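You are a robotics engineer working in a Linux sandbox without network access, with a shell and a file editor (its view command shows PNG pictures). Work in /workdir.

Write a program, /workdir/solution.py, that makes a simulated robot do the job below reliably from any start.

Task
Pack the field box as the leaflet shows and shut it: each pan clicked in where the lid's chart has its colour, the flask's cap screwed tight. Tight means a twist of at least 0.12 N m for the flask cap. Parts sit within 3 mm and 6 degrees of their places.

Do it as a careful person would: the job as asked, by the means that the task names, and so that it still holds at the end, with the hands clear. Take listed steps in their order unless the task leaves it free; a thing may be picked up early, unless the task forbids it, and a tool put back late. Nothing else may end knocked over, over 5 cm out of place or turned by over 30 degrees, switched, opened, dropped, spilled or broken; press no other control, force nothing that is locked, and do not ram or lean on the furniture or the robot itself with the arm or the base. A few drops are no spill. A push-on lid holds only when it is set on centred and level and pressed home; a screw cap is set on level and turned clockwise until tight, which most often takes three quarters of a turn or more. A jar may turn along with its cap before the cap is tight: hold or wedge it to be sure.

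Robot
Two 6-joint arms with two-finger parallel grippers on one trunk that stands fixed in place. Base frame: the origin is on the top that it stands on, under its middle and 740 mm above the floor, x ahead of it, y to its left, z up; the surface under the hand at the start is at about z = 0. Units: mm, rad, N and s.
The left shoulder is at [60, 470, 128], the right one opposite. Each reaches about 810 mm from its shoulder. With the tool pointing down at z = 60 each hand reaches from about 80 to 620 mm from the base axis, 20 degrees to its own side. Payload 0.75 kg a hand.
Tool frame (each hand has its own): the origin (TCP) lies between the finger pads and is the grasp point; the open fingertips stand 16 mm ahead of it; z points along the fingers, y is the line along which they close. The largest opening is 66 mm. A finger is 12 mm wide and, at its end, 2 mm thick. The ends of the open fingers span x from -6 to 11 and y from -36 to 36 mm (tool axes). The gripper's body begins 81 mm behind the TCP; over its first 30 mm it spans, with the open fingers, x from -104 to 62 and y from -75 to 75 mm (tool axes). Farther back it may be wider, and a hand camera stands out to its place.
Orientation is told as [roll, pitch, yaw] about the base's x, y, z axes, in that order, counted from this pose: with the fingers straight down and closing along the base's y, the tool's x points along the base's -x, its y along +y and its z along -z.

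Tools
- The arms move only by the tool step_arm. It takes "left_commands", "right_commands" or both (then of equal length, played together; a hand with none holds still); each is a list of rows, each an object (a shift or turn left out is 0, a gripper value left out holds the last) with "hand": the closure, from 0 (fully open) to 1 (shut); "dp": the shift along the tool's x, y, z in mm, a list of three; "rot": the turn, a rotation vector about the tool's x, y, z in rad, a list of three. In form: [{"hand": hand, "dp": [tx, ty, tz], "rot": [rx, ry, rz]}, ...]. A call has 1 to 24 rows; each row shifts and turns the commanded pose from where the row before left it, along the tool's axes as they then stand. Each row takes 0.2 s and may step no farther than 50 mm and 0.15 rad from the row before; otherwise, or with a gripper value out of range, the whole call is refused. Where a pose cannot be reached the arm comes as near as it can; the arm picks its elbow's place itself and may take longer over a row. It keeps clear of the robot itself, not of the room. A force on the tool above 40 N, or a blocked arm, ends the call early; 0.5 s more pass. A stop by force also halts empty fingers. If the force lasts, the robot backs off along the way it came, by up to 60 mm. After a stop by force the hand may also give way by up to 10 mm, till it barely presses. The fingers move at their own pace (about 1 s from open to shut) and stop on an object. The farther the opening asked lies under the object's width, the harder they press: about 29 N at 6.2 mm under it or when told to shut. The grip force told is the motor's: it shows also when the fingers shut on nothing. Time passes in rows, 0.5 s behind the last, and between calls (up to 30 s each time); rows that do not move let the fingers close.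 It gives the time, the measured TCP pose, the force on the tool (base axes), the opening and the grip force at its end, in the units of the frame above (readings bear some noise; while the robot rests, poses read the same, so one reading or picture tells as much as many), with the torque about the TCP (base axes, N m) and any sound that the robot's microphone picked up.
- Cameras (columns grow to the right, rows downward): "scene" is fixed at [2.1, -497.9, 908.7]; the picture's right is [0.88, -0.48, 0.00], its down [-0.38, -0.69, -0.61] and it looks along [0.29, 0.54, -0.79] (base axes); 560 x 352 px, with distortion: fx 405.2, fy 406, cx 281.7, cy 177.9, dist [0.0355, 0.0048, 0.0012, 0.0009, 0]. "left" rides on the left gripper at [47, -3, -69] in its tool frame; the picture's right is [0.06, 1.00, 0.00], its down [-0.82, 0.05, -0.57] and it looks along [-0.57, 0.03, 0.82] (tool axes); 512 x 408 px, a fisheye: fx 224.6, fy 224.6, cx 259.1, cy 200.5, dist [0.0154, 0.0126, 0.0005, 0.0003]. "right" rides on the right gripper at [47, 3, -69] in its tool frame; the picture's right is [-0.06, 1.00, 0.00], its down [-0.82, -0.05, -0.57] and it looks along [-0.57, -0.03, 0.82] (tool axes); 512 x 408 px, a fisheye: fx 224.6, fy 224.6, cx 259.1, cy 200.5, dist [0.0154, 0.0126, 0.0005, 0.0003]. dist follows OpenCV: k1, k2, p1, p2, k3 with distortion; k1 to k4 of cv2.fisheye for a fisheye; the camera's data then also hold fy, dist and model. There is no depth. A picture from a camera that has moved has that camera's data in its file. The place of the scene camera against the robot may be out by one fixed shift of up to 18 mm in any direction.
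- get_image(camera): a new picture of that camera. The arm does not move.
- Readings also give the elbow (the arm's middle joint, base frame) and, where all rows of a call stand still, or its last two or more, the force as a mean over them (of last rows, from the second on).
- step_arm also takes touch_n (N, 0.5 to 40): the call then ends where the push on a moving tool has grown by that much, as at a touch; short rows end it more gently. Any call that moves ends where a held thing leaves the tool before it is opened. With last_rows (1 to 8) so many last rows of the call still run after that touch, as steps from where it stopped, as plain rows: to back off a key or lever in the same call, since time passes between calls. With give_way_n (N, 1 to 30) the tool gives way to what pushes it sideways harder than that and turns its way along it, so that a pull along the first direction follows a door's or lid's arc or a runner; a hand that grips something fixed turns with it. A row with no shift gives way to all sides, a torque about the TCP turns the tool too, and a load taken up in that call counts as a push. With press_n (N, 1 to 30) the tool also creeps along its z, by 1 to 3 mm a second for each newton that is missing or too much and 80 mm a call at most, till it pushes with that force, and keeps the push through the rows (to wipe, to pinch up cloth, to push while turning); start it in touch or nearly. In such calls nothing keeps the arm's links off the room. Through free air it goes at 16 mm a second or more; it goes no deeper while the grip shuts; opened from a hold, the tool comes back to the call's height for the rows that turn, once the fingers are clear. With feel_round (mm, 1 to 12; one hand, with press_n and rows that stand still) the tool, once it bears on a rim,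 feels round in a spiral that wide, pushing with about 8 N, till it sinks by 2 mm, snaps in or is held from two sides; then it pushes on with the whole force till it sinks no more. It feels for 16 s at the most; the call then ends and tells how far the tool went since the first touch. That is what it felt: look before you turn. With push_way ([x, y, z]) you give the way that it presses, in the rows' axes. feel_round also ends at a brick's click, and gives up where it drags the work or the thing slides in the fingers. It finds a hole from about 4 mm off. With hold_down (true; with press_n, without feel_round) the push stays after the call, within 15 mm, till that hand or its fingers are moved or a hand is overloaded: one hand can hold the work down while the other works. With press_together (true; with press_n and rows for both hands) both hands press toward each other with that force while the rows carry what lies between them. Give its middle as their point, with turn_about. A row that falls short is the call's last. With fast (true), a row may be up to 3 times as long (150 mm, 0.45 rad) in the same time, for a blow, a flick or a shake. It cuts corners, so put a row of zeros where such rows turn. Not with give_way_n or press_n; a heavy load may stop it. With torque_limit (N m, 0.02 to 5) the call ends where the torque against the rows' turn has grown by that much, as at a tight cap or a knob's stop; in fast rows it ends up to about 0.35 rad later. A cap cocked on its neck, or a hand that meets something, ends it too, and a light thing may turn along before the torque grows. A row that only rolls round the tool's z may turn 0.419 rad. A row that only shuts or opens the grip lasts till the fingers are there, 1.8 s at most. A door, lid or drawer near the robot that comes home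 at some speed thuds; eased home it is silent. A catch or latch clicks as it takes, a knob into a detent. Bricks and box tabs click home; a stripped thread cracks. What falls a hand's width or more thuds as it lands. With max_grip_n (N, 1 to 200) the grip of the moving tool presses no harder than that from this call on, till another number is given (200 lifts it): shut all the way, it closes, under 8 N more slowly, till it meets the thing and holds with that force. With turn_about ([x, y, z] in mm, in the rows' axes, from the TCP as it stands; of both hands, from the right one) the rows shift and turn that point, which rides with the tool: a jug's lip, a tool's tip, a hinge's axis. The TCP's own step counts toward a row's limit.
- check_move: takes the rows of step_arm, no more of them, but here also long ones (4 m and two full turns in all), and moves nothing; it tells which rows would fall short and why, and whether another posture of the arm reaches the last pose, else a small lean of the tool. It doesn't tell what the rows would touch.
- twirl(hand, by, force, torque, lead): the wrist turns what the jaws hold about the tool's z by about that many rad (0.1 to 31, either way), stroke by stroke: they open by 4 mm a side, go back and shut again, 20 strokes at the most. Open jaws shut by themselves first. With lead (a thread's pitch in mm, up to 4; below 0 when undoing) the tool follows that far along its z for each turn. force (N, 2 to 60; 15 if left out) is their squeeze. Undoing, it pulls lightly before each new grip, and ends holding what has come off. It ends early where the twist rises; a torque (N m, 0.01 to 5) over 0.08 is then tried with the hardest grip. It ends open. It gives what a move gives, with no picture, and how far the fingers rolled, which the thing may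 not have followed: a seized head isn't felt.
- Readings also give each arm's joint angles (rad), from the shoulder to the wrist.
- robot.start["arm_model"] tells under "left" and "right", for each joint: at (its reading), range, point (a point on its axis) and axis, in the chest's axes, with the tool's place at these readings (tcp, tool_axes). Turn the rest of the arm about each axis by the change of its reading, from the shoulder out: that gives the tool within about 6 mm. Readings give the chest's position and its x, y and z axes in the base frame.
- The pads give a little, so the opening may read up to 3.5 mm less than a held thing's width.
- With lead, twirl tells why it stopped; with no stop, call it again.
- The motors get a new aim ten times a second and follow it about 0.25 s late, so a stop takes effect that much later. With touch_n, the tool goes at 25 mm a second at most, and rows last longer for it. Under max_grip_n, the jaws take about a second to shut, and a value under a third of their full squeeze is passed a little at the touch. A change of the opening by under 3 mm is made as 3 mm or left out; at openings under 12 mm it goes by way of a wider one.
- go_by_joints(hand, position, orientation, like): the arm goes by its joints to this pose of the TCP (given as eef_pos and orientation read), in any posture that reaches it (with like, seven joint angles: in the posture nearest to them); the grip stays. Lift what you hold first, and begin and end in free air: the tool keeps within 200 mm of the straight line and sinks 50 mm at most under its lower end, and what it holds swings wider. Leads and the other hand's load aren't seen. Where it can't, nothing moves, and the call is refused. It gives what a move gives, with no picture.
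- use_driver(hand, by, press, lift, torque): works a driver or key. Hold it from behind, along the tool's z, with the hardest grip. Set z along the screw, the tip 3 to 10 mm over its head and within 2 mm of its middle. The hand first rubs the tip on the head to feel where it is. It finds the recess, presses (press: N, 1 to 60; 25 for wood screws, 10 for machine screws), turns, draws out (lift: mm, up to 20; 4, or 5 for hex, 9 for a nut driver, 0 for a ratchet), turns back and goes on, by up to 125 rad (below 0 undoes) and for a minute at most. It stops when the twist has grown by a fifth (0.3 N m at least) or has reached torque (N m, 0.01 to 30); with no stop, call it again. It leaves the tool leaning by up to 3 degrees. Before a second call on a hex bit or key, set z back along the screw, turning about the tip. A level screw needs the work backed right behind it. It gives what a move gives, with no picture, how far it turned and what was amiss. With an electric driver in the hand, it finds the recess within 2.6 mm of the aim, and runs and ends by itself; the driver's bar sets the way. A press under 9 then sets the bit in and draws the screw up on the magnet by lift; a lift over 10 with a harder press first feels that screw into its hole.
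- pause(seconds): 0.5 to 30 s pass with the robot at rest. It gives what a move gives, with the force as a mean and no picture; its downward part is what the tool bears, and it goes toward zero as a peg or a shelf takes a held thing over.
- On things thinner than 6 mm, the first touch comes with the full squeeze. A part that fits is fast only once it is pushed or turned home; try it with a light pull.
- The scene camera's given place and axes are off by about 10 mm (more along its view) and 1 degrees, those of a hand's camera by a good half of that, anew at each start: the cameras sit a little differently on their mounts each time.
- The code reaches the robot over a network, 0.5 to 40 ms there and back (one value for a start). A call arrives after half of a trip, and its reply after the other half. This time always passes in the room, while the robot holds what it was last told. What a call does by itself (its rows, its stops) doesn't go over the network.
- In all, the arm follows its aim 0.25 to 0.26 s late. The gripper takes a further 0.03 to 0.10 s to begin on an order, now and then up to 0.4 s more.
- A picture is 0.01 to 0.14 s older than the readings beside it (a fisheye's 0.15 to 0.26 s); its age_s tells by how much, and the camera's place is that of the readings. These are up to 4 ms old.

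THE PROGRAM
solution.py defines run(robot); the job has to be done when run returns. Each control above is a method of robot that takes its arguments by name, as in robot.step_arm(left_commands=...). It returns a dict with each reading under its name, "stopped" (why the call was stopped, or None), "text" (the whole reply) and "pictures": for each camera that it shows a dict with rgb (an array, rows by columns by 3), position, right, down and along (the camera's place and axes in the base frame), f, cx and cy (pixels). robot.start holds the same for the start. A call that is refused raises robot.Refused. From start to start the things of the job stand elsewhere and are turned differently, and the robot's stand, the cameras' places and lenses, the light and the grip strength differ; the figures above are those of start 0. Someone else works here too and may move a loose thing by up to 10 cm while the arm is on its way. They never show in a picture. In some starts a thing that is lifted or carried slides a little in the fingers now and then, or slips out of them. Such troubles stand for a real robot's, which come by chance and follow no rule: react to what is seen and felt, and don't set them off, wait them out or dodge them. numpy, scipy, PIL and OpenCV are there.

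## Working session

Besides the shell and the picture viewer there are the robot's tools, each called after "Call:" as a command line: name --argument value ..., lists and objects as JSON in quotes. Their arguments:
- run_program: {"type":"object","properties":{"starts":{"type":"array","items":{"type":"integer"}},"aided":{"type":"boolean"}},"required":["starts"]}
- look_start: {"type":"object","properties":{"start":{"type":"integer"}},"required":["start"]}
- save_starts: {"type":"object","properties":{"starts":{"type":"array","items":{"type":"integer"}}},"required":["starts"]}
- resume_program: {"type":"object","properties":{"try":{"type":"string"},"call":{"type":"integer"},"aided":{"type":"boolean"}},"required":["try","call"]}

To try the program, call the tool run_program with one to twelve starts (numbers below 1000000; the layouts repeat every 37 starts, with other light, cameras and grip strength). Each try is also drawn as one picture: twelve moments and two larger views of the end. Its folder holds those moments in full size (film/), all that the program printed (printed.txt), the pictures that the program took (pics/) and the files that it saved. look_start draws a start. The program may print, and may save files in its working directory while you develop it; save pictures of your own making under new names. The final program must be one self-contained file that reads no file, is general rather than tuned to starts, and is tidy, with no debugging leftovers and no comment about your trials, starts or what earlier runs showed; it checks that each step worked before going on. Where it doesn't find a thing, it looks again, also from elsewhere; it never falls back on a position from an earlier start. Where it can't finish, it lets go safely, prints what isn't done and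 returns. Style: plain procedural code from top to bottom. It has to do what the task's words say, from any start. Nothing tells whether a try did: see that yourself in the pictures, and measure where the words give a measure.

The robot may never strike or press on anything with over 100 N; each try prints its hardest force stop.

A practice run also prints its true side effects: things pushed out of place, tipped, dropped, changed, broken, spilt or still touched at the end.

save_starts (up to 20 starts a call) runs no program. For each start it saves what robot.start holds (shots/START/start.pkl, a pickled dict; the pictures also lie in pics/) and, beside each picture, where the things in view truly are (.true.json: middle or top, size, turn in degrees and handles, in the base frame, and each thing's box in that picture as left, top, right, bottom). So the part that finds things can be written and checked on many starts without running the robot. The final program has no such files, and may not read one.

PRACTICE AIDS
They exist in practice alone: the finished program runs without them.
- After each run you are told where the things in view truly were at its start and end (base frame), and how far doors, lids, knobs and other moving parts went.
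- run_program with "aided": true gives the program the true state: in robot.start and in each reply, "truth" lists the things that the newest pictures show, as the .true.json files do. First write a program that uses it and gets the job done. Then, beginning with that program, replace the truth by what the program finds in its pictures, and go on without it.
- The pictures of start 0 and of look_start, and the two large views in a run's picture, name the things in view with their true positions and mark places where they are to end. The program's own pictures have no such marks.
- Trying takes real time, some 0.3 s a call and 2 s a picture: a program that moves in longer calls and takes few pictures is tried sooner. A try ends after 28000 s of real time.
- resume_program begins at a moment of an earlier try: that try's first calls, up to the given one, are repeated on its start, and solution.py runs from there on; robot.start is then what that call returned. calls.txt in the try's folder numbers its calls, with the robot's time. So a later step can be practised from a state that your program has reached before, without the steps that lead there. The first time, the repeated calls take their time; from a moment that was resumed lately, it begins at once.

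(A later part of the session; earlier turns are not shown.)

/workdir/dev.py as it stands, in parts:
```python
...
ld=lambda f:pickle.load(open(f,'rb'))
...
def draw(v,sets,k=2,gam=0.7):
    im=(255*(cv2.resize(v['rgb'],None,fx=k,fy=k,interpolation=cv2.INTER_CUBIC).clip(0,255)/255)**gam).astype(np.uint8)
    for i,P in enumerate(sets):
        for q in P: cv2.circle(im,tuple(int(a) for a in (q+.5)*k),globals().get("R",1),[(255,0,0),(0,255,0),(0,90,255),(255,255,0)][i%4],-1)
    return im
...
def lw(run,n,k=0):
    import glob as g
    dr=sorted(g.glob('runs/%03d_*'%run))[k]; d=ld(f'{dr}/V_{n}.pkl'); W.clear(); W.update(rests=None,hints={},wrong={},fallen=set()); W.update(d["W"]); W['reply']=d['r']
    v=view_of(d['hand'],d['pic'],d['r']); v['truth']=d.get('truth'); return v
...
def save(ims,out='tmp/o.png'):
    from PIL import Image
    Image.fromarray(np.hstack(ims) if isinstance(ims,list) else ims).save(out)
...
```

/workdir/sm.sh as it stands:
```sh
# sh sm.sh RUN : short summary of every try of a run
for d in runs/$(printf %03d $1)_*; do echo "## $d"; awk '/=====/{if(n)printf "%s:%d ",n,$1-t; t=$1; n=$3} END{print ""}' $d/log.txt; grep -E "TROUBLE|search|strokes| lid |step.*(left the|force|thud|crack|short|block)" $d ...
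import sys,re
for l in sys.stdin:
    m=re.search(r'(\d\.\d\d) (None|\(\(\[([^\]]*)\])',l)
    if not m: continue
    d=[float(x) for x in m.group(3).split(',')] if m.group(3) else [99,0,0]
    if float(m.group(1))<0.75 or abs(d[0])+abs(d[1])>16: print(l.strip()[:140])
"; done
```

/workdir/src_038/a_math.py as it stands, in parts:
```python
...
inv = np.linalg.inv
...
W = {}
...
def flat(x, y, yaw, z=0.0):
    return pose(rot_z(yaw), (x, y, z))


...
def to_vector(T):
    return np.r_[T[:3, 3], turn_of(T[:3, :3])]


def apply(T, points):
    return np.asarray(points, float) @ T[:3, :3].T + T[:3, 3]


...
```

```bash
cd /workdir; ls -d runs/040*; sh sm.sh 40 | grep -v "not found\|search cap\|search flask" | cut -c1-200 | head -60
```

```text
runs/040_start13
runs/040_start2
runs/040_start30
runs/040_start4
## runs/040_start13
lemon:126 tangerine:45 vermilion:40 opera:37 mauve:35 azure:34 lagoon:34 leaf:41 earth:31 black:36 flask:56 cap:212 sponge:41 tube:43 brush:87 eraser:83 insert:45 
 126.5 TROUBLE lemon pan the lemon pan did not click in
 628.3 strokes ((5.124923624682073), 'right', (0.17453292519943295)) [450. 440. 430. 420. 410. 400. 390. 380. 370. 360. 350. 340. 330. 320.]
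 984.3 TROUBLE eraser the box was lost from sight
1126.1 lid 1.38 ['heard: click']
921.7 seen brush 0.73 (([-0.34, -2.39, -0.43]), (0.0)) ([118.0, 91.0, 6.0], 90.0, 8, [-1.0, 12.0], ([180.44, 13.48, 6. ]))
## runs/040_start2
lemon:127 tangerine:31 vermilion:36 opera:30 mauve:33 azure:30 lagoon:33 leaf:25 earth:35 black:24 flask:48 cap:1499 sponge:34 tube:41 brush:38 eraser:45 insert:50 
 73.4 step [] left hand out of reach, approached as far as the arm can: row 1 (row 1: the arm would meet the robot's body; short by 3.0 mm and 0.017 r
 74.1 step [] left hand out of reach, approached as far as the arm can: row 1 (row 1: the arm would meet the robot's body; short by 17.0 mm and 0.017 
 74.1 TROUBLE lemon pan the fingers did not get round the lemon pan
 75.6 step [] left hand out of reach, approached as far as the arm can: row 1 (row 1: the arm would meet the robot's body; short by 13.0 mm and 0.017 
 87.6 step [] left hand out of reach, approached as far as the arm can: row 1 (row 1: the arm would meet the robot's body; short by 11.0 mm and 0.017 
 87.6 TROUBLE lemon pan the fingers did not get round the lemon pan
 98.8 step [] left hand out of reach, approached as far as the arm can: row 2 (row 2: the arm would meet the robot's body; short by 4.0 mm and 0.0 rad
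 99.5 step [] left hand out of reach, approached as far as the arm can: row 1 (row 1: the arm would meet the robot's body; short by 20.0 mm and 0.017 
 99.5 TROUBLE lemon pan the fingers did not get round the lemon pan
 101.0 step [] left hand out of reach, approached as far as the arm can: row 1 (row 1: the arm would meet the robot's body; short by 13.0 mm and 0.017
 111.0 step [] left hand out of reach, approached as far as the arm can: row 2 (row 2: the arm would meet the robot's body; short by 5.0 mm and 0.0 ra
 111.7 step [] left hand out of reach, approached as far as the arm can: row 1 (row 1: the arm would meet the robot's body; short by 16.0 mm and 0.017
 111.7 TROUBLE lemon pan the fingers did not get round the lemon pan
 113.1 step [] left hand out of reach, approached as far as the arm can: row 1 (row 1: the arm would meet the robot's body; short by 11.0 mm and 0.017
 123.6 step [] left hand out of reach, approached as far as the arm can: row 2 (row 2: the arm would meet the robot's body; short by 6.0 mm and 0.0 ra
 124.3 step [] left hand out of reach, approached as far as the arm can: row 1 (row 1: the arm would meet the robot's body; short by 17.0 mm and 0.017
 124.3 TROUBLE lemon pan the fingers did not get round the lemon pan
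 125.7 step [] left hand out of reach, approached as far as the arm can: row 1 (row 1: the arm would meet the robot's body; short by 19.0 mm and 0.017
 615.0 TROUBLE cap the cap does not go into its place
 654.8 TROUBLE cap the cap is not where it was
 837.7 TROUBLE cap the cap is not where it was
1167.3 TROUBLE cap the cap is not where it was
1502.0 TROUBLE cap the cap is not where it was
1672.4 TROUBLE cap the cap is not where it was
2233.1 TROUBLE flask the flask is not where it was
654.8 seen cap 0.50 (([-5.18, -1.92, 1.32]), (0.0)) None
654.8 seen cap 0.37 (([-3.06, -4.86, -0.03]), (0.0)) None
837.7 seen cap 0.42 (([ -5.94, -24.13, 0.33]), (0.0)) None
837.7 seen cap 0.48 (([ -8.36, -28.07, 1.65]), (0.0)) None
1167.3 seen cap 0.48 (([10.79, 18.56, 2.01]), (0.0)) None
1167.3 seen cap 0.48 (([10.79, 18.56, 2.01]), (0.0)) None
1502.0 seen cap 0.49 (([ 0.05, 16.77, 2.15]), (0.0)) None
1502.0 seen cap 0.49 (([ 0.05, 16.77, 2.15]), (0.0)) None
1672.4 seen cap 0.50 (([17.66, 21.22, 0.78]), (0.0)) None
1672.4 seen cap 0.50 (([17.66, 21.22, 0.78]), (0.0)) None
2233.1 seen flask 0.11 (([-2.16, -3.66, 0.25]), (0.0)) ([185.0, 4.0, 14.0], 120.0, 0, [0.0, 27.0], ([ 79.42, -125.3 , 14. ]))
2233.1 seen flask 0.39 (([-155.96, 31.01, -6.48]), (0.0)) ([185.0, 4.0, 14.0], 120.0, 0, [0.0, 27.0], ([ 79.42, -125.3 , 14. ]))
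## runs/040_start30
lemon:56 tangerine:59 vermilion:68 opera:41 mauve:41 azure:35 lagoon:40 leaf:43 earth:39 black:33 flask:46 cap:237 sponge:60 tube:50 brush:34 eraser:56 insert:42 
 630.9 strokes ((4.8509280098998495), 'left', (0.17453292519943295)) [270. 260. 250. 240. 230. 220. 210. 200. 190. 180. 170. 160. 150. 140.]
1070.5 lid 0.15 ['heard: click']
## runs/040_start4
lemon:74 tangerine:43 vermilion:87 opera:71 mauve:39 azure:42 lagoon:38 leaf:37 earth:43 black:46 flask:52 cap:1425 sponge:40 tube:52 brush:42 eraser:32 insert:46 
 742.0 TROUBLE cap the cap does not go into its place
 798.7 TROUBLE cap the cap is not where it was
2276.4 TROUBLE flask the flask is not where it was
82.2 seen lemon pan 0.72 (([ 2.95, -0.31, 0.09]), (0.0)) ([205.0, 298.0, 11.0], -37.0, 0, [4.0, 17.0], ([ 38.85, 255.5 , 11. ]))
172.9 seen vermilion pan 0.64 (([ 0.09, 2.74, -1.22]), (0.0)) ([114.0, 319.0, 7.0], 29.0, 0, [0.0, 13.0], ([-41.51, 302.64, 7. ]))
798.7 seen cap 0.36 (([-4.18, 1.87, -0.01]), (0.0)) None
798.7 seen cap 0.36 (([-4.18, 1.87, -0.01]), (0.0)) None
2276.4 seen flask 0.14 (([-2.37, -2.29, 0.26]), (0.0)) ([212.0, -88.0, 14.0], -87.0, 0, [0.0, 27.0], ([ -74.72, -113.46, 14. ]))
```

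```bash
cd /workdir && awk '/===== tube/{p=1} /===== brush/{p=0} p' runs/040_start13/log.txt | grep -v " box \|path" | sed -e 's/array//g; s/np.float64//g; s/  */ /g' | cut -c1-190
```

```text
 820.5 ===== tube
 820.5 plan tube 2.94 2.94 ('left', 1) [-3.5 0. 2.5 3.14 -0. 0. ] None
 834.1 look 95 left [385.06 222.51 56.85]
 834.1 seen tube 0.99 (([ 2.5 , 0.47, -0.47]), (0.0)) ([384.0, 227.0, 12.0], -87.0, 5, [3.0, 21.0], ([ -26.79, -201.71, 12. ]))
 834.1 settle [-1.18 -3.13 32.3 0.22 -0.05 2.28] [ 1.82 -9.59 4.34] [ 3.33 13.35 10.01]
 835.7 settle [-2.08 2.12 -1.8 0.19 0.54 0.21] [ 0.74 -9.83 1.91] [ 2.65 13.2 8.48]
 836.6 settle [-0.34 0.81 -1. -0.3 -0.11 0.15] [ 0.74 -10.07 0.73] [ 2.65 13.35 8.48]
 836.6 settle [-0.34 0.81 17.5 -0.3 -0.11 0.15] [ 0.74 -10.07 0.73] [ 2.65 13.35 8.48]
 837.6 settle [-0.48 0.92 -0.93 0.17 0.01 -0.3 ] [ 0.78 -10.18 -0.6 ] [ 2.63 13.28 7.66]
 838.9 closed 16.80 10.30
 845.6 look 96 left [328.53 128.68 58.56]
 851.0 look 97 left [235.51 41.28 59.45]
 851.0 held 0.84 [-1.45 0.1 -2.97 -0.12 -0.04 -1.58]
 852.5 settle [ 0.16 0.7 8.47 -0.06 -0.01 0.29] [ 1.11 -12.45 1.16] [ 2.63 13.74 5.71]
 853.5 settle [0.24 0.13 0.01 0.2 0.09 0.26] [ 1.11 -12. 1.16] [ 2.63 14.02 5.71]
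 853.5 look 98 left [234.68 38.1 19.78]
 853.5 held 0.86 [-0.26 -0.08 -0.69 -0.09 0.03 -0.35]
 853.5 hover [-0.27 0.57 9.61 -0.07 0.09 -0.01] [-1.78 -0.09 4.53] ([231.0, 37.0, 25.0], 163.0, 8, [15.0, 35.0], ([56.02, 27.75, 25. ]))
 853.5 settle [ 0.65 0.12 1.11 0.11 0.03 -0.01] [ 1.11 -12. 1.16] [ 2.63 14.02 5.71]
 855.0 lower [ 0.88 -1.2 4.5 -0.01 0.08 0.09] [-0.04 -0.6 1.72]
 856.1 lower [-0.82 1.24 -2.17 0.94 0.68 -0.42] [-0.83 2.39 0.3 ]
 857.1 look 99 left [232.93 40.46 9. ]
 857.1 held 0.82 [ 0.36 -0.12 0.65 0.27 0.02 0. ]
 857.1 hover [-1.5 -1.73 -0.89 -0.78 0.91 -0.49] [-2.15 0.04 3.88] ([230.0, 39.0, 14.0], 162.0, 12, [3.0, 26.0], ([57.61, 26.18, 14. ]))
 857.1 settle [-1.15 1.97 -2.4 1.11 0.43 -0.5 ] [ 1.11 -12. 1.16] [ 2.63 14.02 5.71]
 858.4 settle [-0.6 0.39 -0.24 0.69 0.27 -0.22] [ 1.11 -12.66 1.16] [ 2.63 14.44 5.71]
 859.3 settle [ 0.9 0.22 -0.38 0.62 -0.06 0.18] [ 1.11 -12.66 1.16] [ 2.63 14.44 5.71]
 860.2 settle [-0.28 -0.06 -0.22 0.58 0.19 0.18] [ 1.11 -12.66 1.16] [ 2.63 14.44 5.71]
 860.2 look 100 left [233.74 38.46 11.13]
 860.2 held 0.82 [-0. -0.01 -0.03 -0. 0. -0.05]
 860.2 hover [ 0.02 -0.29 1.25 -0.34 0.37 0.16] [-2.14 0.05 3.91] ([231.0, 37.0, 16.0], 163.0, 11, [5.0, 28.0], ([56.02, 27.75, 16. ]))
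 864.3 look 101 left [233.99 37.61 64.94]
 864.3 after tube 0.69 [ 0.24 -1.25 -0.82 0.23 -0.13 -1.44] ([229.0, 39.0, 13.0], 163.0, 7, [4.0, 22.0], ([58.56, 26.51, 13. ]))
```

```bash
cd /workdir && cat > tmp/a.py <<'E'
exec(open('dev.py').read())
for n in range(94,135):
    try: d=ld(f'runs/040_start13/V_{n}.pkl')
    except: break
    t=[x for x in d['truth'] if 'tube' in x['name']]
    if t: print(n,d['r']['time'],{k:x for k,x in t[0].items() if k not in('name','box','boxes')} if n in(95,101) else (t[0]['centre'],t[0]['tilt'],t[0].get('size')), d['r']['left_gripper_force'],d['r']['left_width'])
E
python tmp/a.py | cut -c1-250; awk '/===== eraser/{p=1} /===== insert/{p=0} p' runs/040_start13/log.txt | grep -v "settle" | sed -e 's/array//g; s/np.float64//g; s/  */ /g' | cut -c1-190 | head -50
```

```text
94 820.5 ([384.0, 227.0, 12.0], 5, [22.0, 72.0, 16.0]) 0.1 44.0
95 834.1 {'centre': [384.0, 227.0, 12.0], 'size': [22.0, 72.0, 16.0], 'yaw': -87.0, 'tilt': 5, 'foot_top_z': [3.0, 21.0]} 0.1 29.9
96 845.6 ([323.0, 131.0, 65.0], 8, [22.0, 72.0, 16.0]) 10.0 15.0
97 851.0 ([232.0, 40.0, 65.0], 8, [22.0, 72.0, 16.0]) 10.5 15.0
98 853.5 ([231.0, 37.0, 25.0], 8, [22.0, 72.0, 16.0]) 10.4 15.0
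99 857.1 ([230.0, 39.0, 14.0], 12, [22.0, 72.0, 16.0]) 9.8 14.8
100 860.2 ([231.0, 37.0, 16.0], 11, [22.0, 72.0, 16.0]) 10.5 14.8
101 864.3 {'centre': [229.0, 39.0, 13.0], 'size': [22.0, 72.0, 16.0], 'yaw': 163.0, 'tilt': 7, 'foot_top_z': [4.0, 22.0]} 0.1 29.8
102 878.9 ([229.0, 39.0, 13.0], 7, [22.0, 72.0, 16.0]) 0.1 29.8
103 898.1 ([229.0, 39.0, 13.0], 7, [22.0, 72.0, 16.0]) 0.1 29.8
104 921.7 ([229.0, 39.0, 13.0], 7, [22.0, 72.0, 16.0]) 0.1 22.8
105 936.2 ([229.0, 39.0, 13.0], 7, [22.0, 72.0, 16.0]) 23.0 9.7
106 938.3 ([229.0, 39.0, 13.0], 7, [22.0, 72.0, 16.0]) 22.8 9.7
107 940.8 ([229.0, 39.0, 13.0], 7, [22.0, 72.0, 16.0]) 23.0 9.7
108 944.2 ([229.0, 39.0, 13.0], 7, [22.0, 72.0, 16.0]) 23.3 9.7
109 947.4 ([229.0, 39.0, 13.0], 7, [22.0, 72.0, 16.0]) 22.9 9.7
110 952.0 ([229.0, 39.0, 13.0], 7, [22.0, 72.0, 16.0]) 0.0 22.8
111 957.5 ([229.0, 39.0, 13.0], 7, [22.0, 72.0, 16.0]) 0.0 51.7
112 964.3 ([229.0, 39.0, 13.0], 7, [22.0, 72.0, 16.0]) 11.4 38.2
113 966.4 ([229.0, 39.0, 13.0], 7, [22.0, 72.0, 16.0]) 12.0 38.2
114 968.7 ([229.0, 39.0, 13.0], 7, [22.0, 72.0, 16.0]) 11.7 38.2
115 984.3 ([229.0, 39.0, 13.0], 7, [22.0, 72.0, 16.0]) 11.5 38.2
116 1002.6 ([229.0, 39.0, 13.0], 7, [22.0, 72.0, 16.0]) 13.8 38.1
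117 1013.8 ([229.0, 39.0, 13.0], 7, [22.0, 72.0, 16.0]) 0.1 52.0
118 1019.3 ([229.0, 39.0, 13.0], 7, [22.0, 72.0, 16.0]) 12.7 38.2
119 1024.0 ([229.0, 39.0, 13.0], 7, [22.0, 72.0, 16.0]) 12.9 38.2
120 1026.5 ([229.0, 39.0, 13.0], 7, [22.0, 72.0, 16.0]) 13.5 38.2
121 1031.0 ([229.0, 39.0, 13.0], 7, [22.0, 72.0, 16.0]) 12.4 38.1
122 1035.0 ([229.0, 39.0, 13.0], 7, [22.0, 72.0, 16.0]) 0.1 52.0
123 1048.3 ([229.0, 39.0, 13.0], 7, [22.0, 72.0, 16.0]) 0.0 52.0
124 1060.1 ([229.0, 39.0, 13.0], 7, [22.0, 72.0, 16.0]) 0.0 52.0
125 1063.6 ([229.0, 39.0, 13.0], 7, [22.0, 72.0, 16.0]) 0.2 52.0
126 1067.0 ([229.0, 39.0, 13.0], 7, [22.0, 72.0, 16.0]) 0.0 52.0
127 1076.5 ([229.0, 39.0, 13.0], 7, [22.0, 72.0, 16.0]) 0.0 52.0
128 1080.7 ([229.0, 39.0, 13.0], 7, [22.0, 72.0, 16.0]) 0.1 52.0
129 1094.9 ([229.0, 39.0, 13.0], 7, [22.0, 72.0, 16.0]) 0.0 66.0
130 1102.7 ([229.0, 39.0, 13.0], 7, [22.0, 72.0, 16.0]) 0.0 66.0
 952.0 ===== eraser
 952.0 plan eraser 0.04 0.04 ('left', 1) [-0. -3.5 7. 2.22 2.22 0. ] None
 953.7 path 0 20.00 [20. 20.]
 957.5 look 111 left [387.91 274.03 63.73]
 957.5 seen eraser 1.00 (([ 1.52, 2.8 , -2.76]), (0.0)) ([384.0, 282.0, 12.0], 0.0, 0, [4.0, 20.0], ([ -8.88, -253.71, 12. ]))
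 961.1 closed 38.20 11.80
 963.0 path 0 14.19 [20. 20.]
 964.3 look 112 left [345.63 216.06 56.33]
 964.3 box 111 114 [-0.42 -0.66 -0.62 -0.38 -1.24 -0.24] None
 964.3 path 0 14.19 [20. 20.]
 966.4 look 113 left [229.45 120.16 58.32]
 966.4 held 0.81 [ 0.41 -1.55 0.18 0.27 0.17 -0.14]
 966.4 box 95 100 [-0.08 -0.61 0.35 0.86 0.15 0.2 ] None
 968.7 look 114 left [231.7 121.85 18.86]
 968.7 held 0.96 [ 0.08 0.31 0.48 0.37 0.21 -0.07]
 968.7 box 65 92 [ 0.36 -0.48 0.29 -0.03 -0.17 -0.38] None
 968.7 box 16 126 [-0.56 0.17 -0.95 0.97 0.03 -0.08] ((203.8185526400335), (198.16937526285687), (3.1277996043683625))
 968.7 box 63 86 [-0.09 0.06 0.33 -0.33 -0.16 0.17] [294.85 40.57 2.8 ]
 968.7 box 67 91 [-0.06 0.03 0.51 -0.28 -0.31 0.15] [294.85 41.77 2.8 ]
 968.7 hover [-0.08 1.3 8.93 0.51 0.74 0.07] [-0.51 -2.21 4.73] ([229.0, 124.0, 22.0], -18.0, 0, [14.0, 30.0], ([ 86.23, -53.86, 22. ]))
 982.2 lower [-0.37 -0.78 2.37 -0.21 0.45 -0.28] [-1.38 1.57 0.97]
 983.4 lower [-0.12 0.18 -0.67 0.17 0.56 0. ] [-1.68 1.95 0.61]
 984.3 look 115 left [230.43 120.59 10.43]
 984.3 held 0.81 [-0.56 -0.23 -0.35 0.09 -0.27 0.32]
 984.3 box 50 77 [ 0.1 -0.51 0.29 -0.65 -0.01 -0.51] None
 984.3 box 16 139 [-0.42 0.38 0.03 0.41 -0.17 0. ] ((202.6476022591126), (199.2311368970793), (3.1272897873809433))
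 984.3 box 44 70 [-0.13 0.04 -0.1 -0.37 0.26 0.15] [295.06 40.46 2.81]
 984.3 TROUBLE eraser the box was lost from sight
 996.8 path 1 4.31 [20. 20.]
 996.8 path 1 4.31 [20. 20.]
1002.6 look 116 left [152.42 90.96 48.71]
1002.6 held 0.78 [ 0.67 0.03 -0.04 -0.2 -0.05 -0.26]
1005.0 lower [0.28 0.26 4.53 0.19 0.21 0.21] [-0.33 1.62 1.18]
1006.2 lower [ 0.47 -1.19 2.53 -0.08 0.44 -0.02] [-0.09 3.43 6.51]
1010.7 plan eraser 0.63 0.63 ('left', 5) [-0. -3.45 7.09 -2.13 -2.13 -0.19] None
1012.4 path 0 2.58 [20. 20.]
1013.8 look 117 left [123.91 87.75 56.7 ]
1013.8 seen eraser 0.99 (([ 0.23, -0.16, 0.21]), (0.0)) ([118.0, 89.0, 8.0], 91.0, 0, [0.0, 16.0], ([179.08, 11.92, 8. ]))
1017.4 closed 38.20 13.20
1019.3 path 0 3.77 [20. 20.]
1019.3 look 118 left [123.78 89.77 55.76]
1019.3 box 119 120 [ 0.19 0.18 0.09 0.45 0.31 -0.6 ] None
1019.3 path 0 3.77 [20. 20.]
1024.0 look 119 left [233.32 125.34 61.49]
1024.0 held 1.00 [ 0.32 -0.01 -1.1 3.09 0.36 -0.11]
1024.0 box 120 124 [-0.89 0.18 -0.12 -0.31 -0.75 0.38] None
1026.5 look 120 left [233.17 123.79 21.76]
1026.5 held 1.00 [ 0.11 0.08 -0.16 1.53 0.07 -0.06]
1026.5 box 117 123 [-0.55 -0.62 -1.14 -0.17 -0.42 -1.4 ] None
1026.5 hover [-0.79 0.77 9.6 1.49 -0.53 0.41] [-0.48 -2.79 8.01] ([229.0, 121.0, 24.0], 162.0, 3, [15.0, 33.0], ([ 83.4 , -52.81, 24. ]))
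```

```bash
cd /workdir && for s in 4 2; do echo "#### $s"; awk '/===== cap/{p=1} /TROUBLE cap/{p=0} p' runs/040_start$s/log.txt | grep -v "settle\| box \|path" | sed -e 's/array//g; s/np.float64//g; s/  */ /g' | cut -c1-150 | head -48; done; grep -h "closed" runs/0{32,33,34,35,36,37,38,39,40}_*/log.txt | awk '$3>9.9 && $3<19 && $4<16 {printf "%s/%s ",$3,$4}'
```

```text
#### 4
 619.6 ===== cap
 619.6 plan cap 3.14 3.14 ('right', 41) [-1.64 -2.85 3.67 -2.54 -1.47 -0.45] None
 660.3 look 71 right [ 361.48 -270.54 61.06]
 660.3 seen cap 0.99 (([2.99, 0.06, 1.42]), (0.0)) None
 664.4 closed 35.80 30.80
 668.3 look 72 right [388.61 -28.48 79.68]
 670.4 look 73 right [333.6 84.59 72.32]
 670.4 held 1.00 [ 0.42 0.77 -0.12 -0.19 0.24 -0.14]
 673.6 look 74 right [333.45 114.01 39.05]
 673.6 held 0.81 [ 0. 0.01 -0.09 0.24 -0.04 0.33]
 673.6 hover [ 1.58 -0.12 9.79 -0.01 0.47 0.4 ] [-1.8 -3.12 2.28] None
 680.5 lower [ 1.35 -0.53 6.25 -0.1 0.03 -0.07] [-3.48 -9.14 2.6 ]
 681.6 lower [ 1.35 -0.23 6.14 -0.1 0.03 -0.07] [-3.64 -9.27 6.75]
 682.5 look 75 right [333.11 113.35 36.7 ]
 682.5 held 0.89 [-0.01 -0.08 -0.13 -0.37 0.31 -0.35]
 682.5 hover [ 0.97 -0.61 7.2 -0.42 0.31 -0.45] [-1.79 -3.06 2.38] None
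 683.7 look 76 right [333.61 114.59 39.76]
 683.7 held 0.81 [-0.07 0.04 -0.05 -0.27 -0.08 0.08]
 683.7 hover [ 1.61 0.13 9.51 -0.55 -0.01 -0.37] [-1.71 -3.12 2.42] None
 686.9 lower [ 0.41 0.96 6.91 0.12 -0.27 -0.05] [-1.44 -3.95 2.57]
 688.0 lower [ 0.47 1.27 6.83 0.14 -0.16 -0.06] [-2.49 -6.16 3.77]
 689.2 lower [ 0.33 1.39 6.84 0.17 -0.06 -0.02] [-1.29 -4.2 6.87]
 690.1 look 77 right [332.19 115.74 38.22]
 690.1 held 0.93 [ 0.13 -0. 0.35 0.64 -0.45 -0.14]
 690.1 hover [ 0.7 1.56 8.93 0.8 -0.65 0.13] [-1.82 -3.1 2.11] None
 691.2 look 78 right [331.53 115.94 38.37]
 691.2 held 0.81 [-0.05 -0.07 -0.12 -0.31 0.43 0.16]
 691.2 hover [-0.39 1.3 8.85 0.55 -0.19 0.25] [-1.8 -3.03 2.21] None
 696.3 lower [ 0.55 2.55 7.63 0.74 -0.32 0.14] [-0.76 -2.13 5.73]
 697.4 lower [ 0.56 2.11 7.41 0.65 -0.15 -0.31] [-2.14 -4.55 6.04]
 698.5 lower [ 0.35 1.01 7.07 0.34 -0.24 -0.2 ] [-2.74 -5.97 7.2 ]
 699.5 look 79 right [332.47 116.23 37.93]
 699.5 held 0.89 [ 0.06 0.06 -0.04 0.44 -0.65 0.49]
 699.5 hover [ 1.63 2.09 8.46 0.67 -0.99 0.71] [-1.86 -3.07 2.29] None
 700.7 look 80 right [333.22 117.19 41.46]
 700.7 held 0.89 [-0.02 -0.04 -0.02 -0.06 0.23 -0.08]
 700.7 hover [ 2.98 2.66 12.43 0.51 -0.98 0.99] [-1.84 -3.03 2.29] None
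 704.8 lower [ 0.49 1.77 7.79 0.09 0.19 -0.11] [-1.6 -2.83 7.43]
 705.9 lower [ 0.54 2.29 7.7 0.12 0.29 -0.06] [-1.74 -4.22 7.84]
 707.0 lower [ 0.34 1.99 7.91 0.47 -0.18 -0.02] [4.78 9.46 3.82]
 708.2 lower [-0.13 1.11 7.09 0.22 -0.01 -0.08] [-1.03 -2.84 8.96]
 709.1 look 81 right [331.22 115.12 36.99]
 709.1 held 0.89 [-0.04 -0.07 0.37 -0.27 0.51 -0.5 ]
 709.1 hover [ 0.29 1.09 7.93 0.24 0.21 -0.66] [-1.78 -2.99 1.9 ] None
 710.3 look 82 right [330.98 115.43 38.92]
 710.3 held 0.93 [ 0.02 0.02 0.1 0.2 -0.29 0.12]
 710.3 hover [-0.37 2.15 9.34 0.49 -0.07 -0.6 ] [-1.8 -3. 1.81] None
 717.4 lower [ 0.19 0.88 7.04 0.04 -0.62 -0.11] [-2.63 -5.36 6.91]
#### 2
 494.7 ===== cap
 494.7 plan cap 0.17 0.17 ('right', 0) [ 0. 3.5 3.5 2.22 -2.22 -0. ] None
 520.5 look 70 right [ 412.16 -214.07 59.58]
 520.5 seen cap 1.00 (([2.04, 3.95, 1.84]), (0.0)) None
 525.0 closed 35.00 31.10
 529.4 look 71 right [ 401.39 -128.9 168.77]
 532.4 look 72 right [350.35 -26.89 78.56]
 532.4 held 0.97 [-0.05 0.71 0.32 0.98 0.64 0.14]
 535.6 look 73 right [349.26 -25.59 44.62]
 535.6 held 1.00 [-0.03 -0.14 0.24 -0.43 0.35 0.29]
 535.6 hover [ 0.64 -0.38 9.92 -0.6 0.8 0.26] [-0.02 2.99 6.98] None
 542.7 lower [ 1.49 -0.92 2.58 -0.29 0.42 -0.21] [-1.35 -1.85 1.16]
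 543.8 lower [ 0.86 0.22 0.64 -0.56 0.04 0.02] [-2.52 -3.98 2.52]
 544.9 lower [ 0.85 0.31 0.64 -0.56 0.04 0.02] [-2.27 -3.63 3.41]
 546.0 lower [ 0.83 0.28 0.59 -0.36 0.33 0.08] [-2.5 -3. 3.91]
 547.2 lower [ 0.63 0.25 0.46 -0.41 0.57 0.31] [-1.65 -2.42 3.89]
 548.3 lower [ 0.53 0.03 0.76 -0.02 0.3 -0.08] [4.27 5.85 1.59]
 549.4 lower [ 0.55 0.01 0.76 0.15 0.25 -0.08] [-0.87 -1.8 6.44]
 550.3 look 74 right [349.67 -25.71 37.47]
 550.3 held 0.94 [-0.07 0.13 0.16 0.13 0.27 -0.37]
 550.3 hover [-0.05 -0.88 3.23 0.39 0.11 -0.56] [-0.01 2.88 6.81] None
 551.5 look 75 right [349.78 -25.91 41.7 ]
 551.5 held 1.00 [ 0.03 0.03 -0.19 -0.21 -0.32 0.04]
 551.5 hover [ 0.12 -0.71 7.1 0.15 -0.1 -0.5 ] [0.01 2.82 7.01] None
 553.7 lower [0.57 0.05 6.25 0.03 0.53 0.23] [-4.54 -6.87 4.18]
 554.9 lower [ 0.61 0.06 6.21 -0.25 0.23 0.34] [-6.52 -9.68 8.49]
 555.8 look 76 right [349.69 -25.69 40.9 ]
 555.8 held 1.00 [ 0.02 0.06 -0.04 0.37 -0.09 0.03]
 555.8 hover [ 0.39 -0.66 6.5 0.38 0.32 0.32] [-0.01 2.81 7.03] None
 556.9 look 77 right [350.31 -25.09 43.62]
 556.9 held 1.00 [-0.01 -0.01 0.03 -0.08 0.09 -0.03]
 556.9 hover [ 0.29 -1.25 9.07 0.32 0.33 0.3 ] [-0.01 2.81 7. ] None
 567.9 lower [-4.33 3.19 4.2 0.01 0.08 0.43] [-3.96 -5.37 5.72]
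 568.8 look 78 right [342.58 -20.86 40.14]
 568.8 held 0.78 [ 0.25 0.34 0.58 -0.01 -0.44 0.26]
 568.8 hover [ 0.71 7.93 6.1 0.05 -0.21 0.6 ] [-0.2 2.46 6.42] None
 573.1 look 79 right [340.78 -17.34 47.52]
 573.1 held 1.00 [-0.29 -3.07 3.99 2.76 1.11 -0.65]
 573.1 hover [ 2.97 8.62 17.45 2.91 0.73 0.33] [-0.02 5.64 2.16] None
 583.4 lower [ 0.17 0.54 6.77 -0.02 -0.11 -0.11] [-2.53 -3.28 10.16]
 584.5 lower [ 0.13 0.3 5.09 -0.41 0.02 -0.13] [-4.85 -7.53 13.4 ]
 585.4 look 80 right [346.41 -24.28 35.95]
 585.4 held 0.97 [ 0.24 -0.06 1.1 -0.99 -1.08 0.46]
 585.4 hover [ 0.03 -0.01 7.45 -1.14 -0.7 0.44] [-0.19 5.69 1.16] None
 586.5 look 81 right [346.12 -25.61 36.88]
 586.5 held 1.00 [-0.03 -0.08 0.27 -0.25 0.01 0.25]
 586.5 hover [-2.3 0.17 8.63 -1.53 -0.23 0.52] [-0.13 5.76 0.92] None
 593.3 lower [ 0.17 1.67 6.95 0.16 -0. -0.13] [-5.93 -7.91 9.92]
17.90/10.90 17.90/10.40 17.90/10.30 17.90/10.40 16.30/11.90 18.20/9.50 16.90/10.90 17.50/9.50 17.90/9.20 17.30/10.50 16.00/11.00 17.00/9.50 10.80/10.20 15.80/10.40 16.80/10.30 16.20/11.10 17.50/10.20 16.30/9.70 
```

```bash
cd /workdir && cat > tmp/a.py <<'E'
exec(open('dev.py').read())
note=lambda *a:None
rows=[]
for k,ns in ((3,(69,70,73,74,75,77,79,81,83,85,87,89)),(1,(69,72,73,74,75,76,77,78,79,80))):
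    ims=[]
    for n in ns:
        v=lw(40,n,k); t=[x for x in v['truth'] if 'flask' in x['name']]; b=[x for x in v['truth'] if 'field' in x['name']]
        if t and b:
            t,b=t[0],b[0]; print(k,n,W['reply']['time'],apply(inv(flat(*b['centre'][:2],np.radians(b['yaw']))),t['centre']),t['yaw']-b['yaw'],t['tilt'],t['foot_top_z'],b['centre'],b['yaw'], to_vector(W['boxed']['flask'])[:3] if 'flask' in W['boxed'] else None)
        if n in ((74,75,77) if k==3 else (73,74,76)):
            ims.append(draw(v,[],k=2,gam=0.6)[130:630,260:780])
    rows.append(np.hstack(ims))
save(np.vstack(rows))
E
python tmp/a.py
```

```text
3 69 615.8 [104.04  41.9   20.  ] -90.0 1 [6.0, 34.0] [248.0, 43.0, 16.0] 18.0 None
3 70 619.6 [104.04  41.9   19.  ] -90.0 0 [5.0, 32.0] [248.0, 43.0, 16.0] 18.0 [104.5  42.3   5. ]
3 73 670.4 [104.04  41.9   19.  ] -90.0 0 [5.0, 32.0] [248.0, 43.0, 16.0] 18.0 [104.13  43.28   5.  ]
3 74 673.6 [104.04  41.9   19.  ] -90.0 0 [5.0, 32.0] [248.0, 43.0, 16.0] 18.0 [104.13  43.28   5.  ]
3 75 682.5 [104.35  42.85  24.  ] -90.0 1 [11.0, 38.0] [248.0, 43.0, 16.0] 18.0 [104.13  43.28   5.  ]
3 77 690.1 [104.02  45.06  26.  ] -90.0 1 [12.0, 40.0] [248.0, 43.0, 16.0] 18.0 [104.13  43.28   5.  ]
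3 79 699.5 [105.59  46.66  26.  ] -87.0 4 [10.0, 41.0] [248.0, 43.0, 16.0] 18.0 [104.13  43.28   5.  ]
3 81 709.1 [104.02  45.06  25.  ] -88.0 3 [10.0, 40.0] [248.0, 43.0, 16.0] 18.0 [104.13  43.28   5.  ]
3 83 727.8 [103.4   43.16  25.  ] -87.0 1 [11.0, 39.0] [248.0, 43.0, 16.0] 18.0 [104.13  43.28   5.  ]
3 85 734.3 [102.76  44.42  25.  ] -86.0 0 [12.0, 39.0] [248.0, 43.0, 16.0] 18.0 [104.13  43.28   5.  ]
3 87 740.9 [103.07  45.37  25.  ] -86.0 1 [12.0, 39.0] [248.0, 43.0, 16.0] 18.0 [104.13  43.28   5.  ]
3 89 798.7 [ -74.72 -113.46   14.  ] -105.0 0 [0.0, 27.0] [248.0, 43.0, 16.0] 18.0 [104.13  43.28   5.  ]
1 69 494.7 [104.64  40.68  19.  ] 270.0 0 [5.0, 32.0] [313.0, 78.0, 16.0] -92.0 [104.5  42.3   5. ]
1 72 532.4 [104.64  40.68  19.  ] 270.0 0 [5.0, 32.0] [313.0, 78.0, 16.0] -92.0 [104.35  42.67   5.  ]
1 73 535.6 [104.64  40.68  19.  ] 270.0 0 [5.0, 32.0] [313.0, 78.0, 16.0] -92.0 [104.35  42.67   5.  ]
1 74 550.3 [103.61  41.64  20.  ] 270.0 1 [6.0, 34.0] [313.0, 78.0, 16.0] -92.0 [104.35  42.67   5.  ]
1 75 551.5 [103.61  41.64  24.  ] 270.0 1 [10.0, 38.0] [313.0, 78.0, 16.0] -92.0 [104.35  42.67   5.  ]
1 76 555.8 [103.61  41.64  23.  ] 270.0 1 [9.0, 37.0] [313.0, 78.0, 16.0] -92.0 [104.35  42.67   5.  ]
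1 77 556.9 [102.58  42.61  26.  ] 270.0 1 [12.0, 40.0] [313.0, 78.0, 16.0] -92.0 [104.35  42.67   5.  ]
1 78 568.8 [99.82 35.51 27.  ] 271.0 6 [10.0, 43.0] [313.0, 78.0, 16.0] -92.0 [104.35  42.67   5.  ]
1 79 573.1 [96.89 33.4  34.  ] 271.0 6 [18.0, 50.0] [313.0, 78.0, 16.0] -92.0 [104.35  42.67   5.  ]
1 80 585.4 [102.65  40.61  24.  ] 271.0 4 [9.0, 39.0] [313.0, 78.0, 16.0] -92.0 [104.35  42.67   5.  ]
```

View /workdir/tmp/o.png

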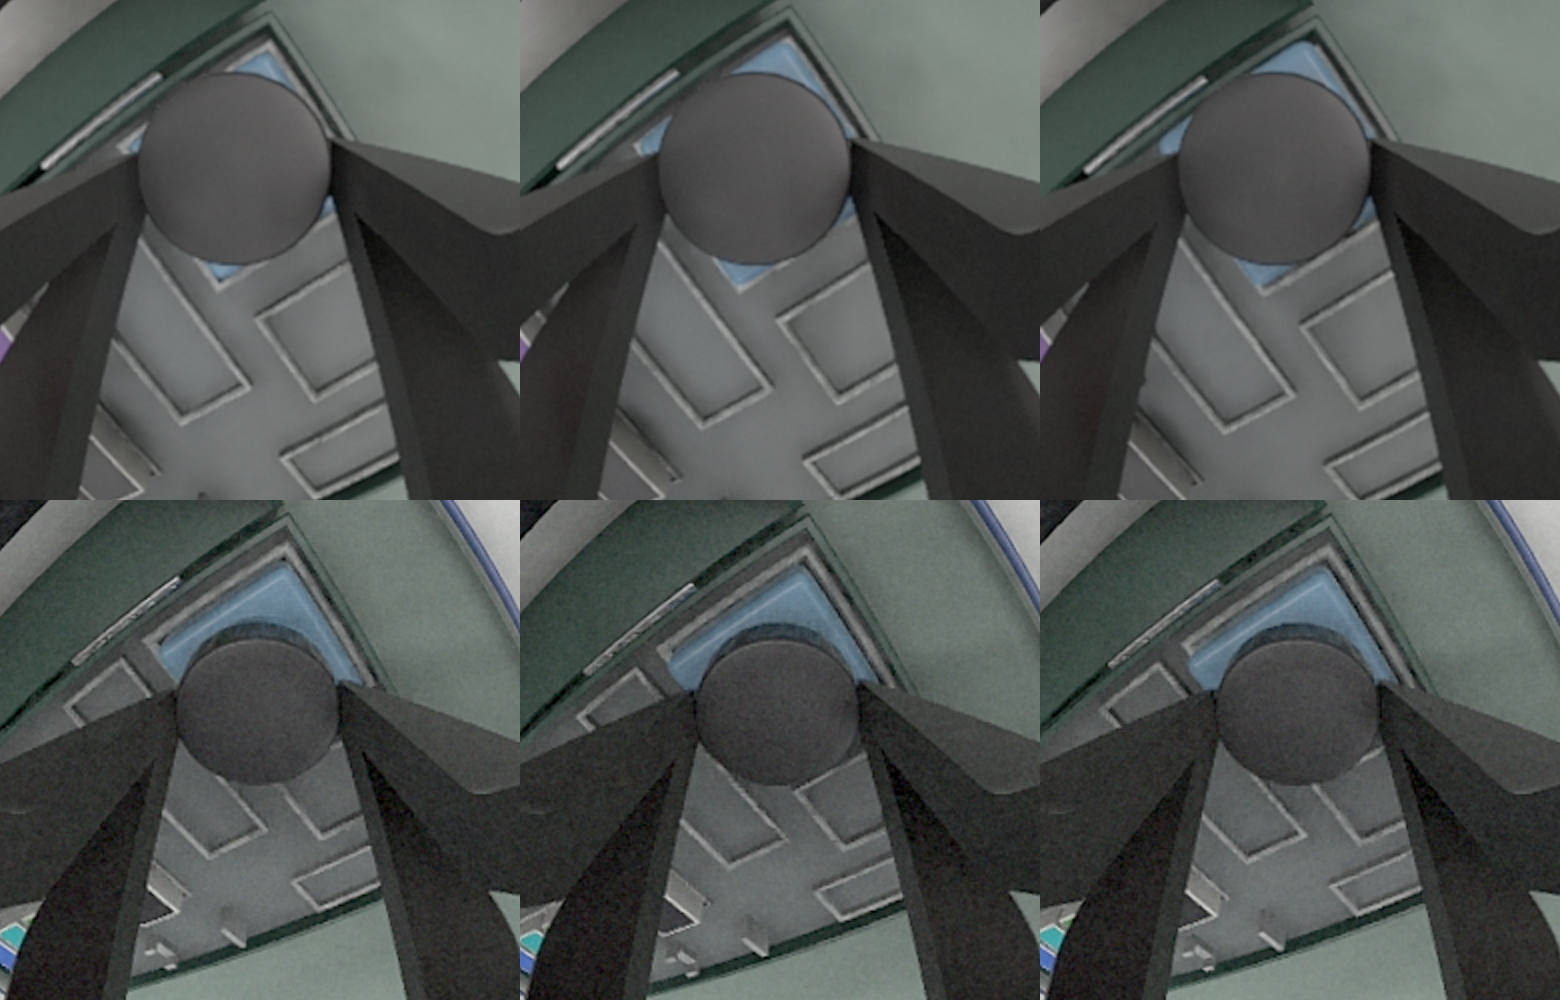

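```bash
cd /workdir && for d in runs/03[4-8]_* runs/040_start13 runs/040_start30; do echo -n "$d: "; awk '/===== cap/{p=1} /strokes/{p=0} p' $d/log.txt | grep -E "hover|after" | sed -e 's/array//g; s/np.float64//g; s/  */ /g; s/\[ /[/' | awk '{if($2=="hover") printf "h(%s %s %s) ", $3,$4,$5; else printf "after(%s %s %s %s) ",$4,$5,$6,$7}'; echo; done; echo; awk '/===== cap/{p=1} /TROUBLE cap/{p=0} p' runs/040_start4/log.txt | grep -v " box \|path" | sed -e 's/array//g; s/np.float64//g; s/  */ /g' | cut -c1-150 | sed -n 12,32p
```

```text
runs/034_start9: h([0.87 0.68 8.6) h([3.61 1.06 8.23) h([5.99 2.96 12.83) h([0.06 0.36 2.2) after(0.92 [0.37 -0.01 1.28) 
runs/035_start29: h([-0.48 0.57 9.61) h([-0.41 -0.61 1.49) after(0.88 [-0.15 -0.95 1.53) 
runs/036_start11: h([0.76 0.33 8.69) h([1.1 0.04 0.87) after(0.78 [0.63 -0.25 1.45) 
runs/036_start28: h([1.25 0.14 11.43) h([-1.26 -0.42 1.62) after(0.95 [-0.56 -0.16 1.83) 
runs/037_start11: 
runs/038_start11: h([0.31 -0.77 7.49) h([-0.73 -0.57 0.92) after(0.74 [-1.08 -0.78 2.06) 
runs/038_start25: h([-0.06 -0.27 5.95) h([-0.33 -0.49 1.06) after(0.76 [-0.71 -0.73 0.69) 
runs/038_start7: h([-0.26 0.51 8.78) h([1.27 -0.08 5.68) h([2.06 -0.21 9.35) h([-0.39 0.51 2.37) after(0.98 [0.41 0.85 1.62) 
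runs/040_start13: h([-0.25 -1.06 10.74) h([0.42 -0.45 4.89) h([0.64 -1.6 9.01) h([0.59 -0.11 1.11) after(0.70 [0.31 -0.5 0.95) 
runs/040_start30: h([1.31 -1.18 9.11) h([-0.02 -0.62 7.73) h([0.65 -0.84 9.3) h([0.3 -0.36 8.44) h([-1.64 -1.88 9.79) h([-0.04 -0.66 1.94) after(1.00 [0.23 -0.43 1.6) 

 670.4 look 73 right [333.6 84.59 72.32]
 670.4 held 1.00 [ 0.42 0.77 -0.12 -0.19 0.24 -0.14]
 671.7 settle [ 1.13 -0.76 2.5 -0.39 0.16 -0.32] [-3.29 1.3 -7.38] [4.11 8.23 4.8 ]
 672.6 settle [ 1.92 -1.34 -1.31 -0.61 0.49 -0.44] [-2.23 -0.2 -5.76] [4.11 7.29 4.8 ]
 673.6 settle [ 1.1 0.32 0.79 -0.46 0.07 0.05] [-1.95 -0.2 -3.35] [4.29 7.29 4.8 ]
 673.6 look 74 right [333.45 114.01 39.05]
 673.6 held 0.81 [ 0. 0.01 -0.09 0.24 -0.04 0.33]
 673.6 hover [ 1.58 -0.12 9.79 -0.01 0.47 0.4 ] [-1.8 -3.12 2.28] None
 673.6 settle [ 1.5 0.39 2.79 -0.16 0.44 0.4 ] [-1.95 -0.2 -3.35] [4.29 7.29 4.8 ]
 674.7 settle [ 1.13 -0.63 -4.99 -0.36 0.2 -0.26] [-1.23 -4.52 -1.05] [4.74 9.99 6.24]
 675.6 settle [ 0.47 -0.86 -4.83 -0.24 0.67 -0.25] [-0.37 -7.34 -1.05] [ 4.74 11.75 6.24]
 676.5 settle [ 0.93 -2.14 -4.63 -0.53 0.92 -0.11] [ 0.66 -11.19 1.44] [ 4.74 14.15 6.24]
 677.5 settle [ 1.34 -0.52 -0.84 -0.08 0.14 -0.14] [ 1.76 -10.69 -0.94] [ 5.43 13.84 6.24]
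 678.4 settle [ 1.37 -0.6 -0.42 -0.03 0.3 -0.08] [ 1.76 -10.69 -0.94] [ 5.43 13.84 6.24]
 679.3 settle [ 0.43 -0.96 1.28 0.23 0.85 0.21] [ 3.08 -8.84 -2.45] [ 5.43 13.84 6.24]
 680.5 lower [ 1.35 -0.53 6.25 -0.1 0.03 -0.07] [-3.48 -9.14 2.6 ]
 681.6 lower [ 1.35 -0.23 6.14 -0.1 0.03 -0.07] [-3.64 -9.27 6.75]
 682.5 look 75 right [333.11 113.35 36.7 ]
 682.5 held 0.89 [-0.01 -0.08 -0.13 -0.37 0.31 -0.35]
 682.5 hover [ 0.97 -0.61 7.2 -0.42 0.31 -0.45] [-1.79 -3.06 2.38] None
 683.7 look 76 right [333.61 114.59 39.76]
```

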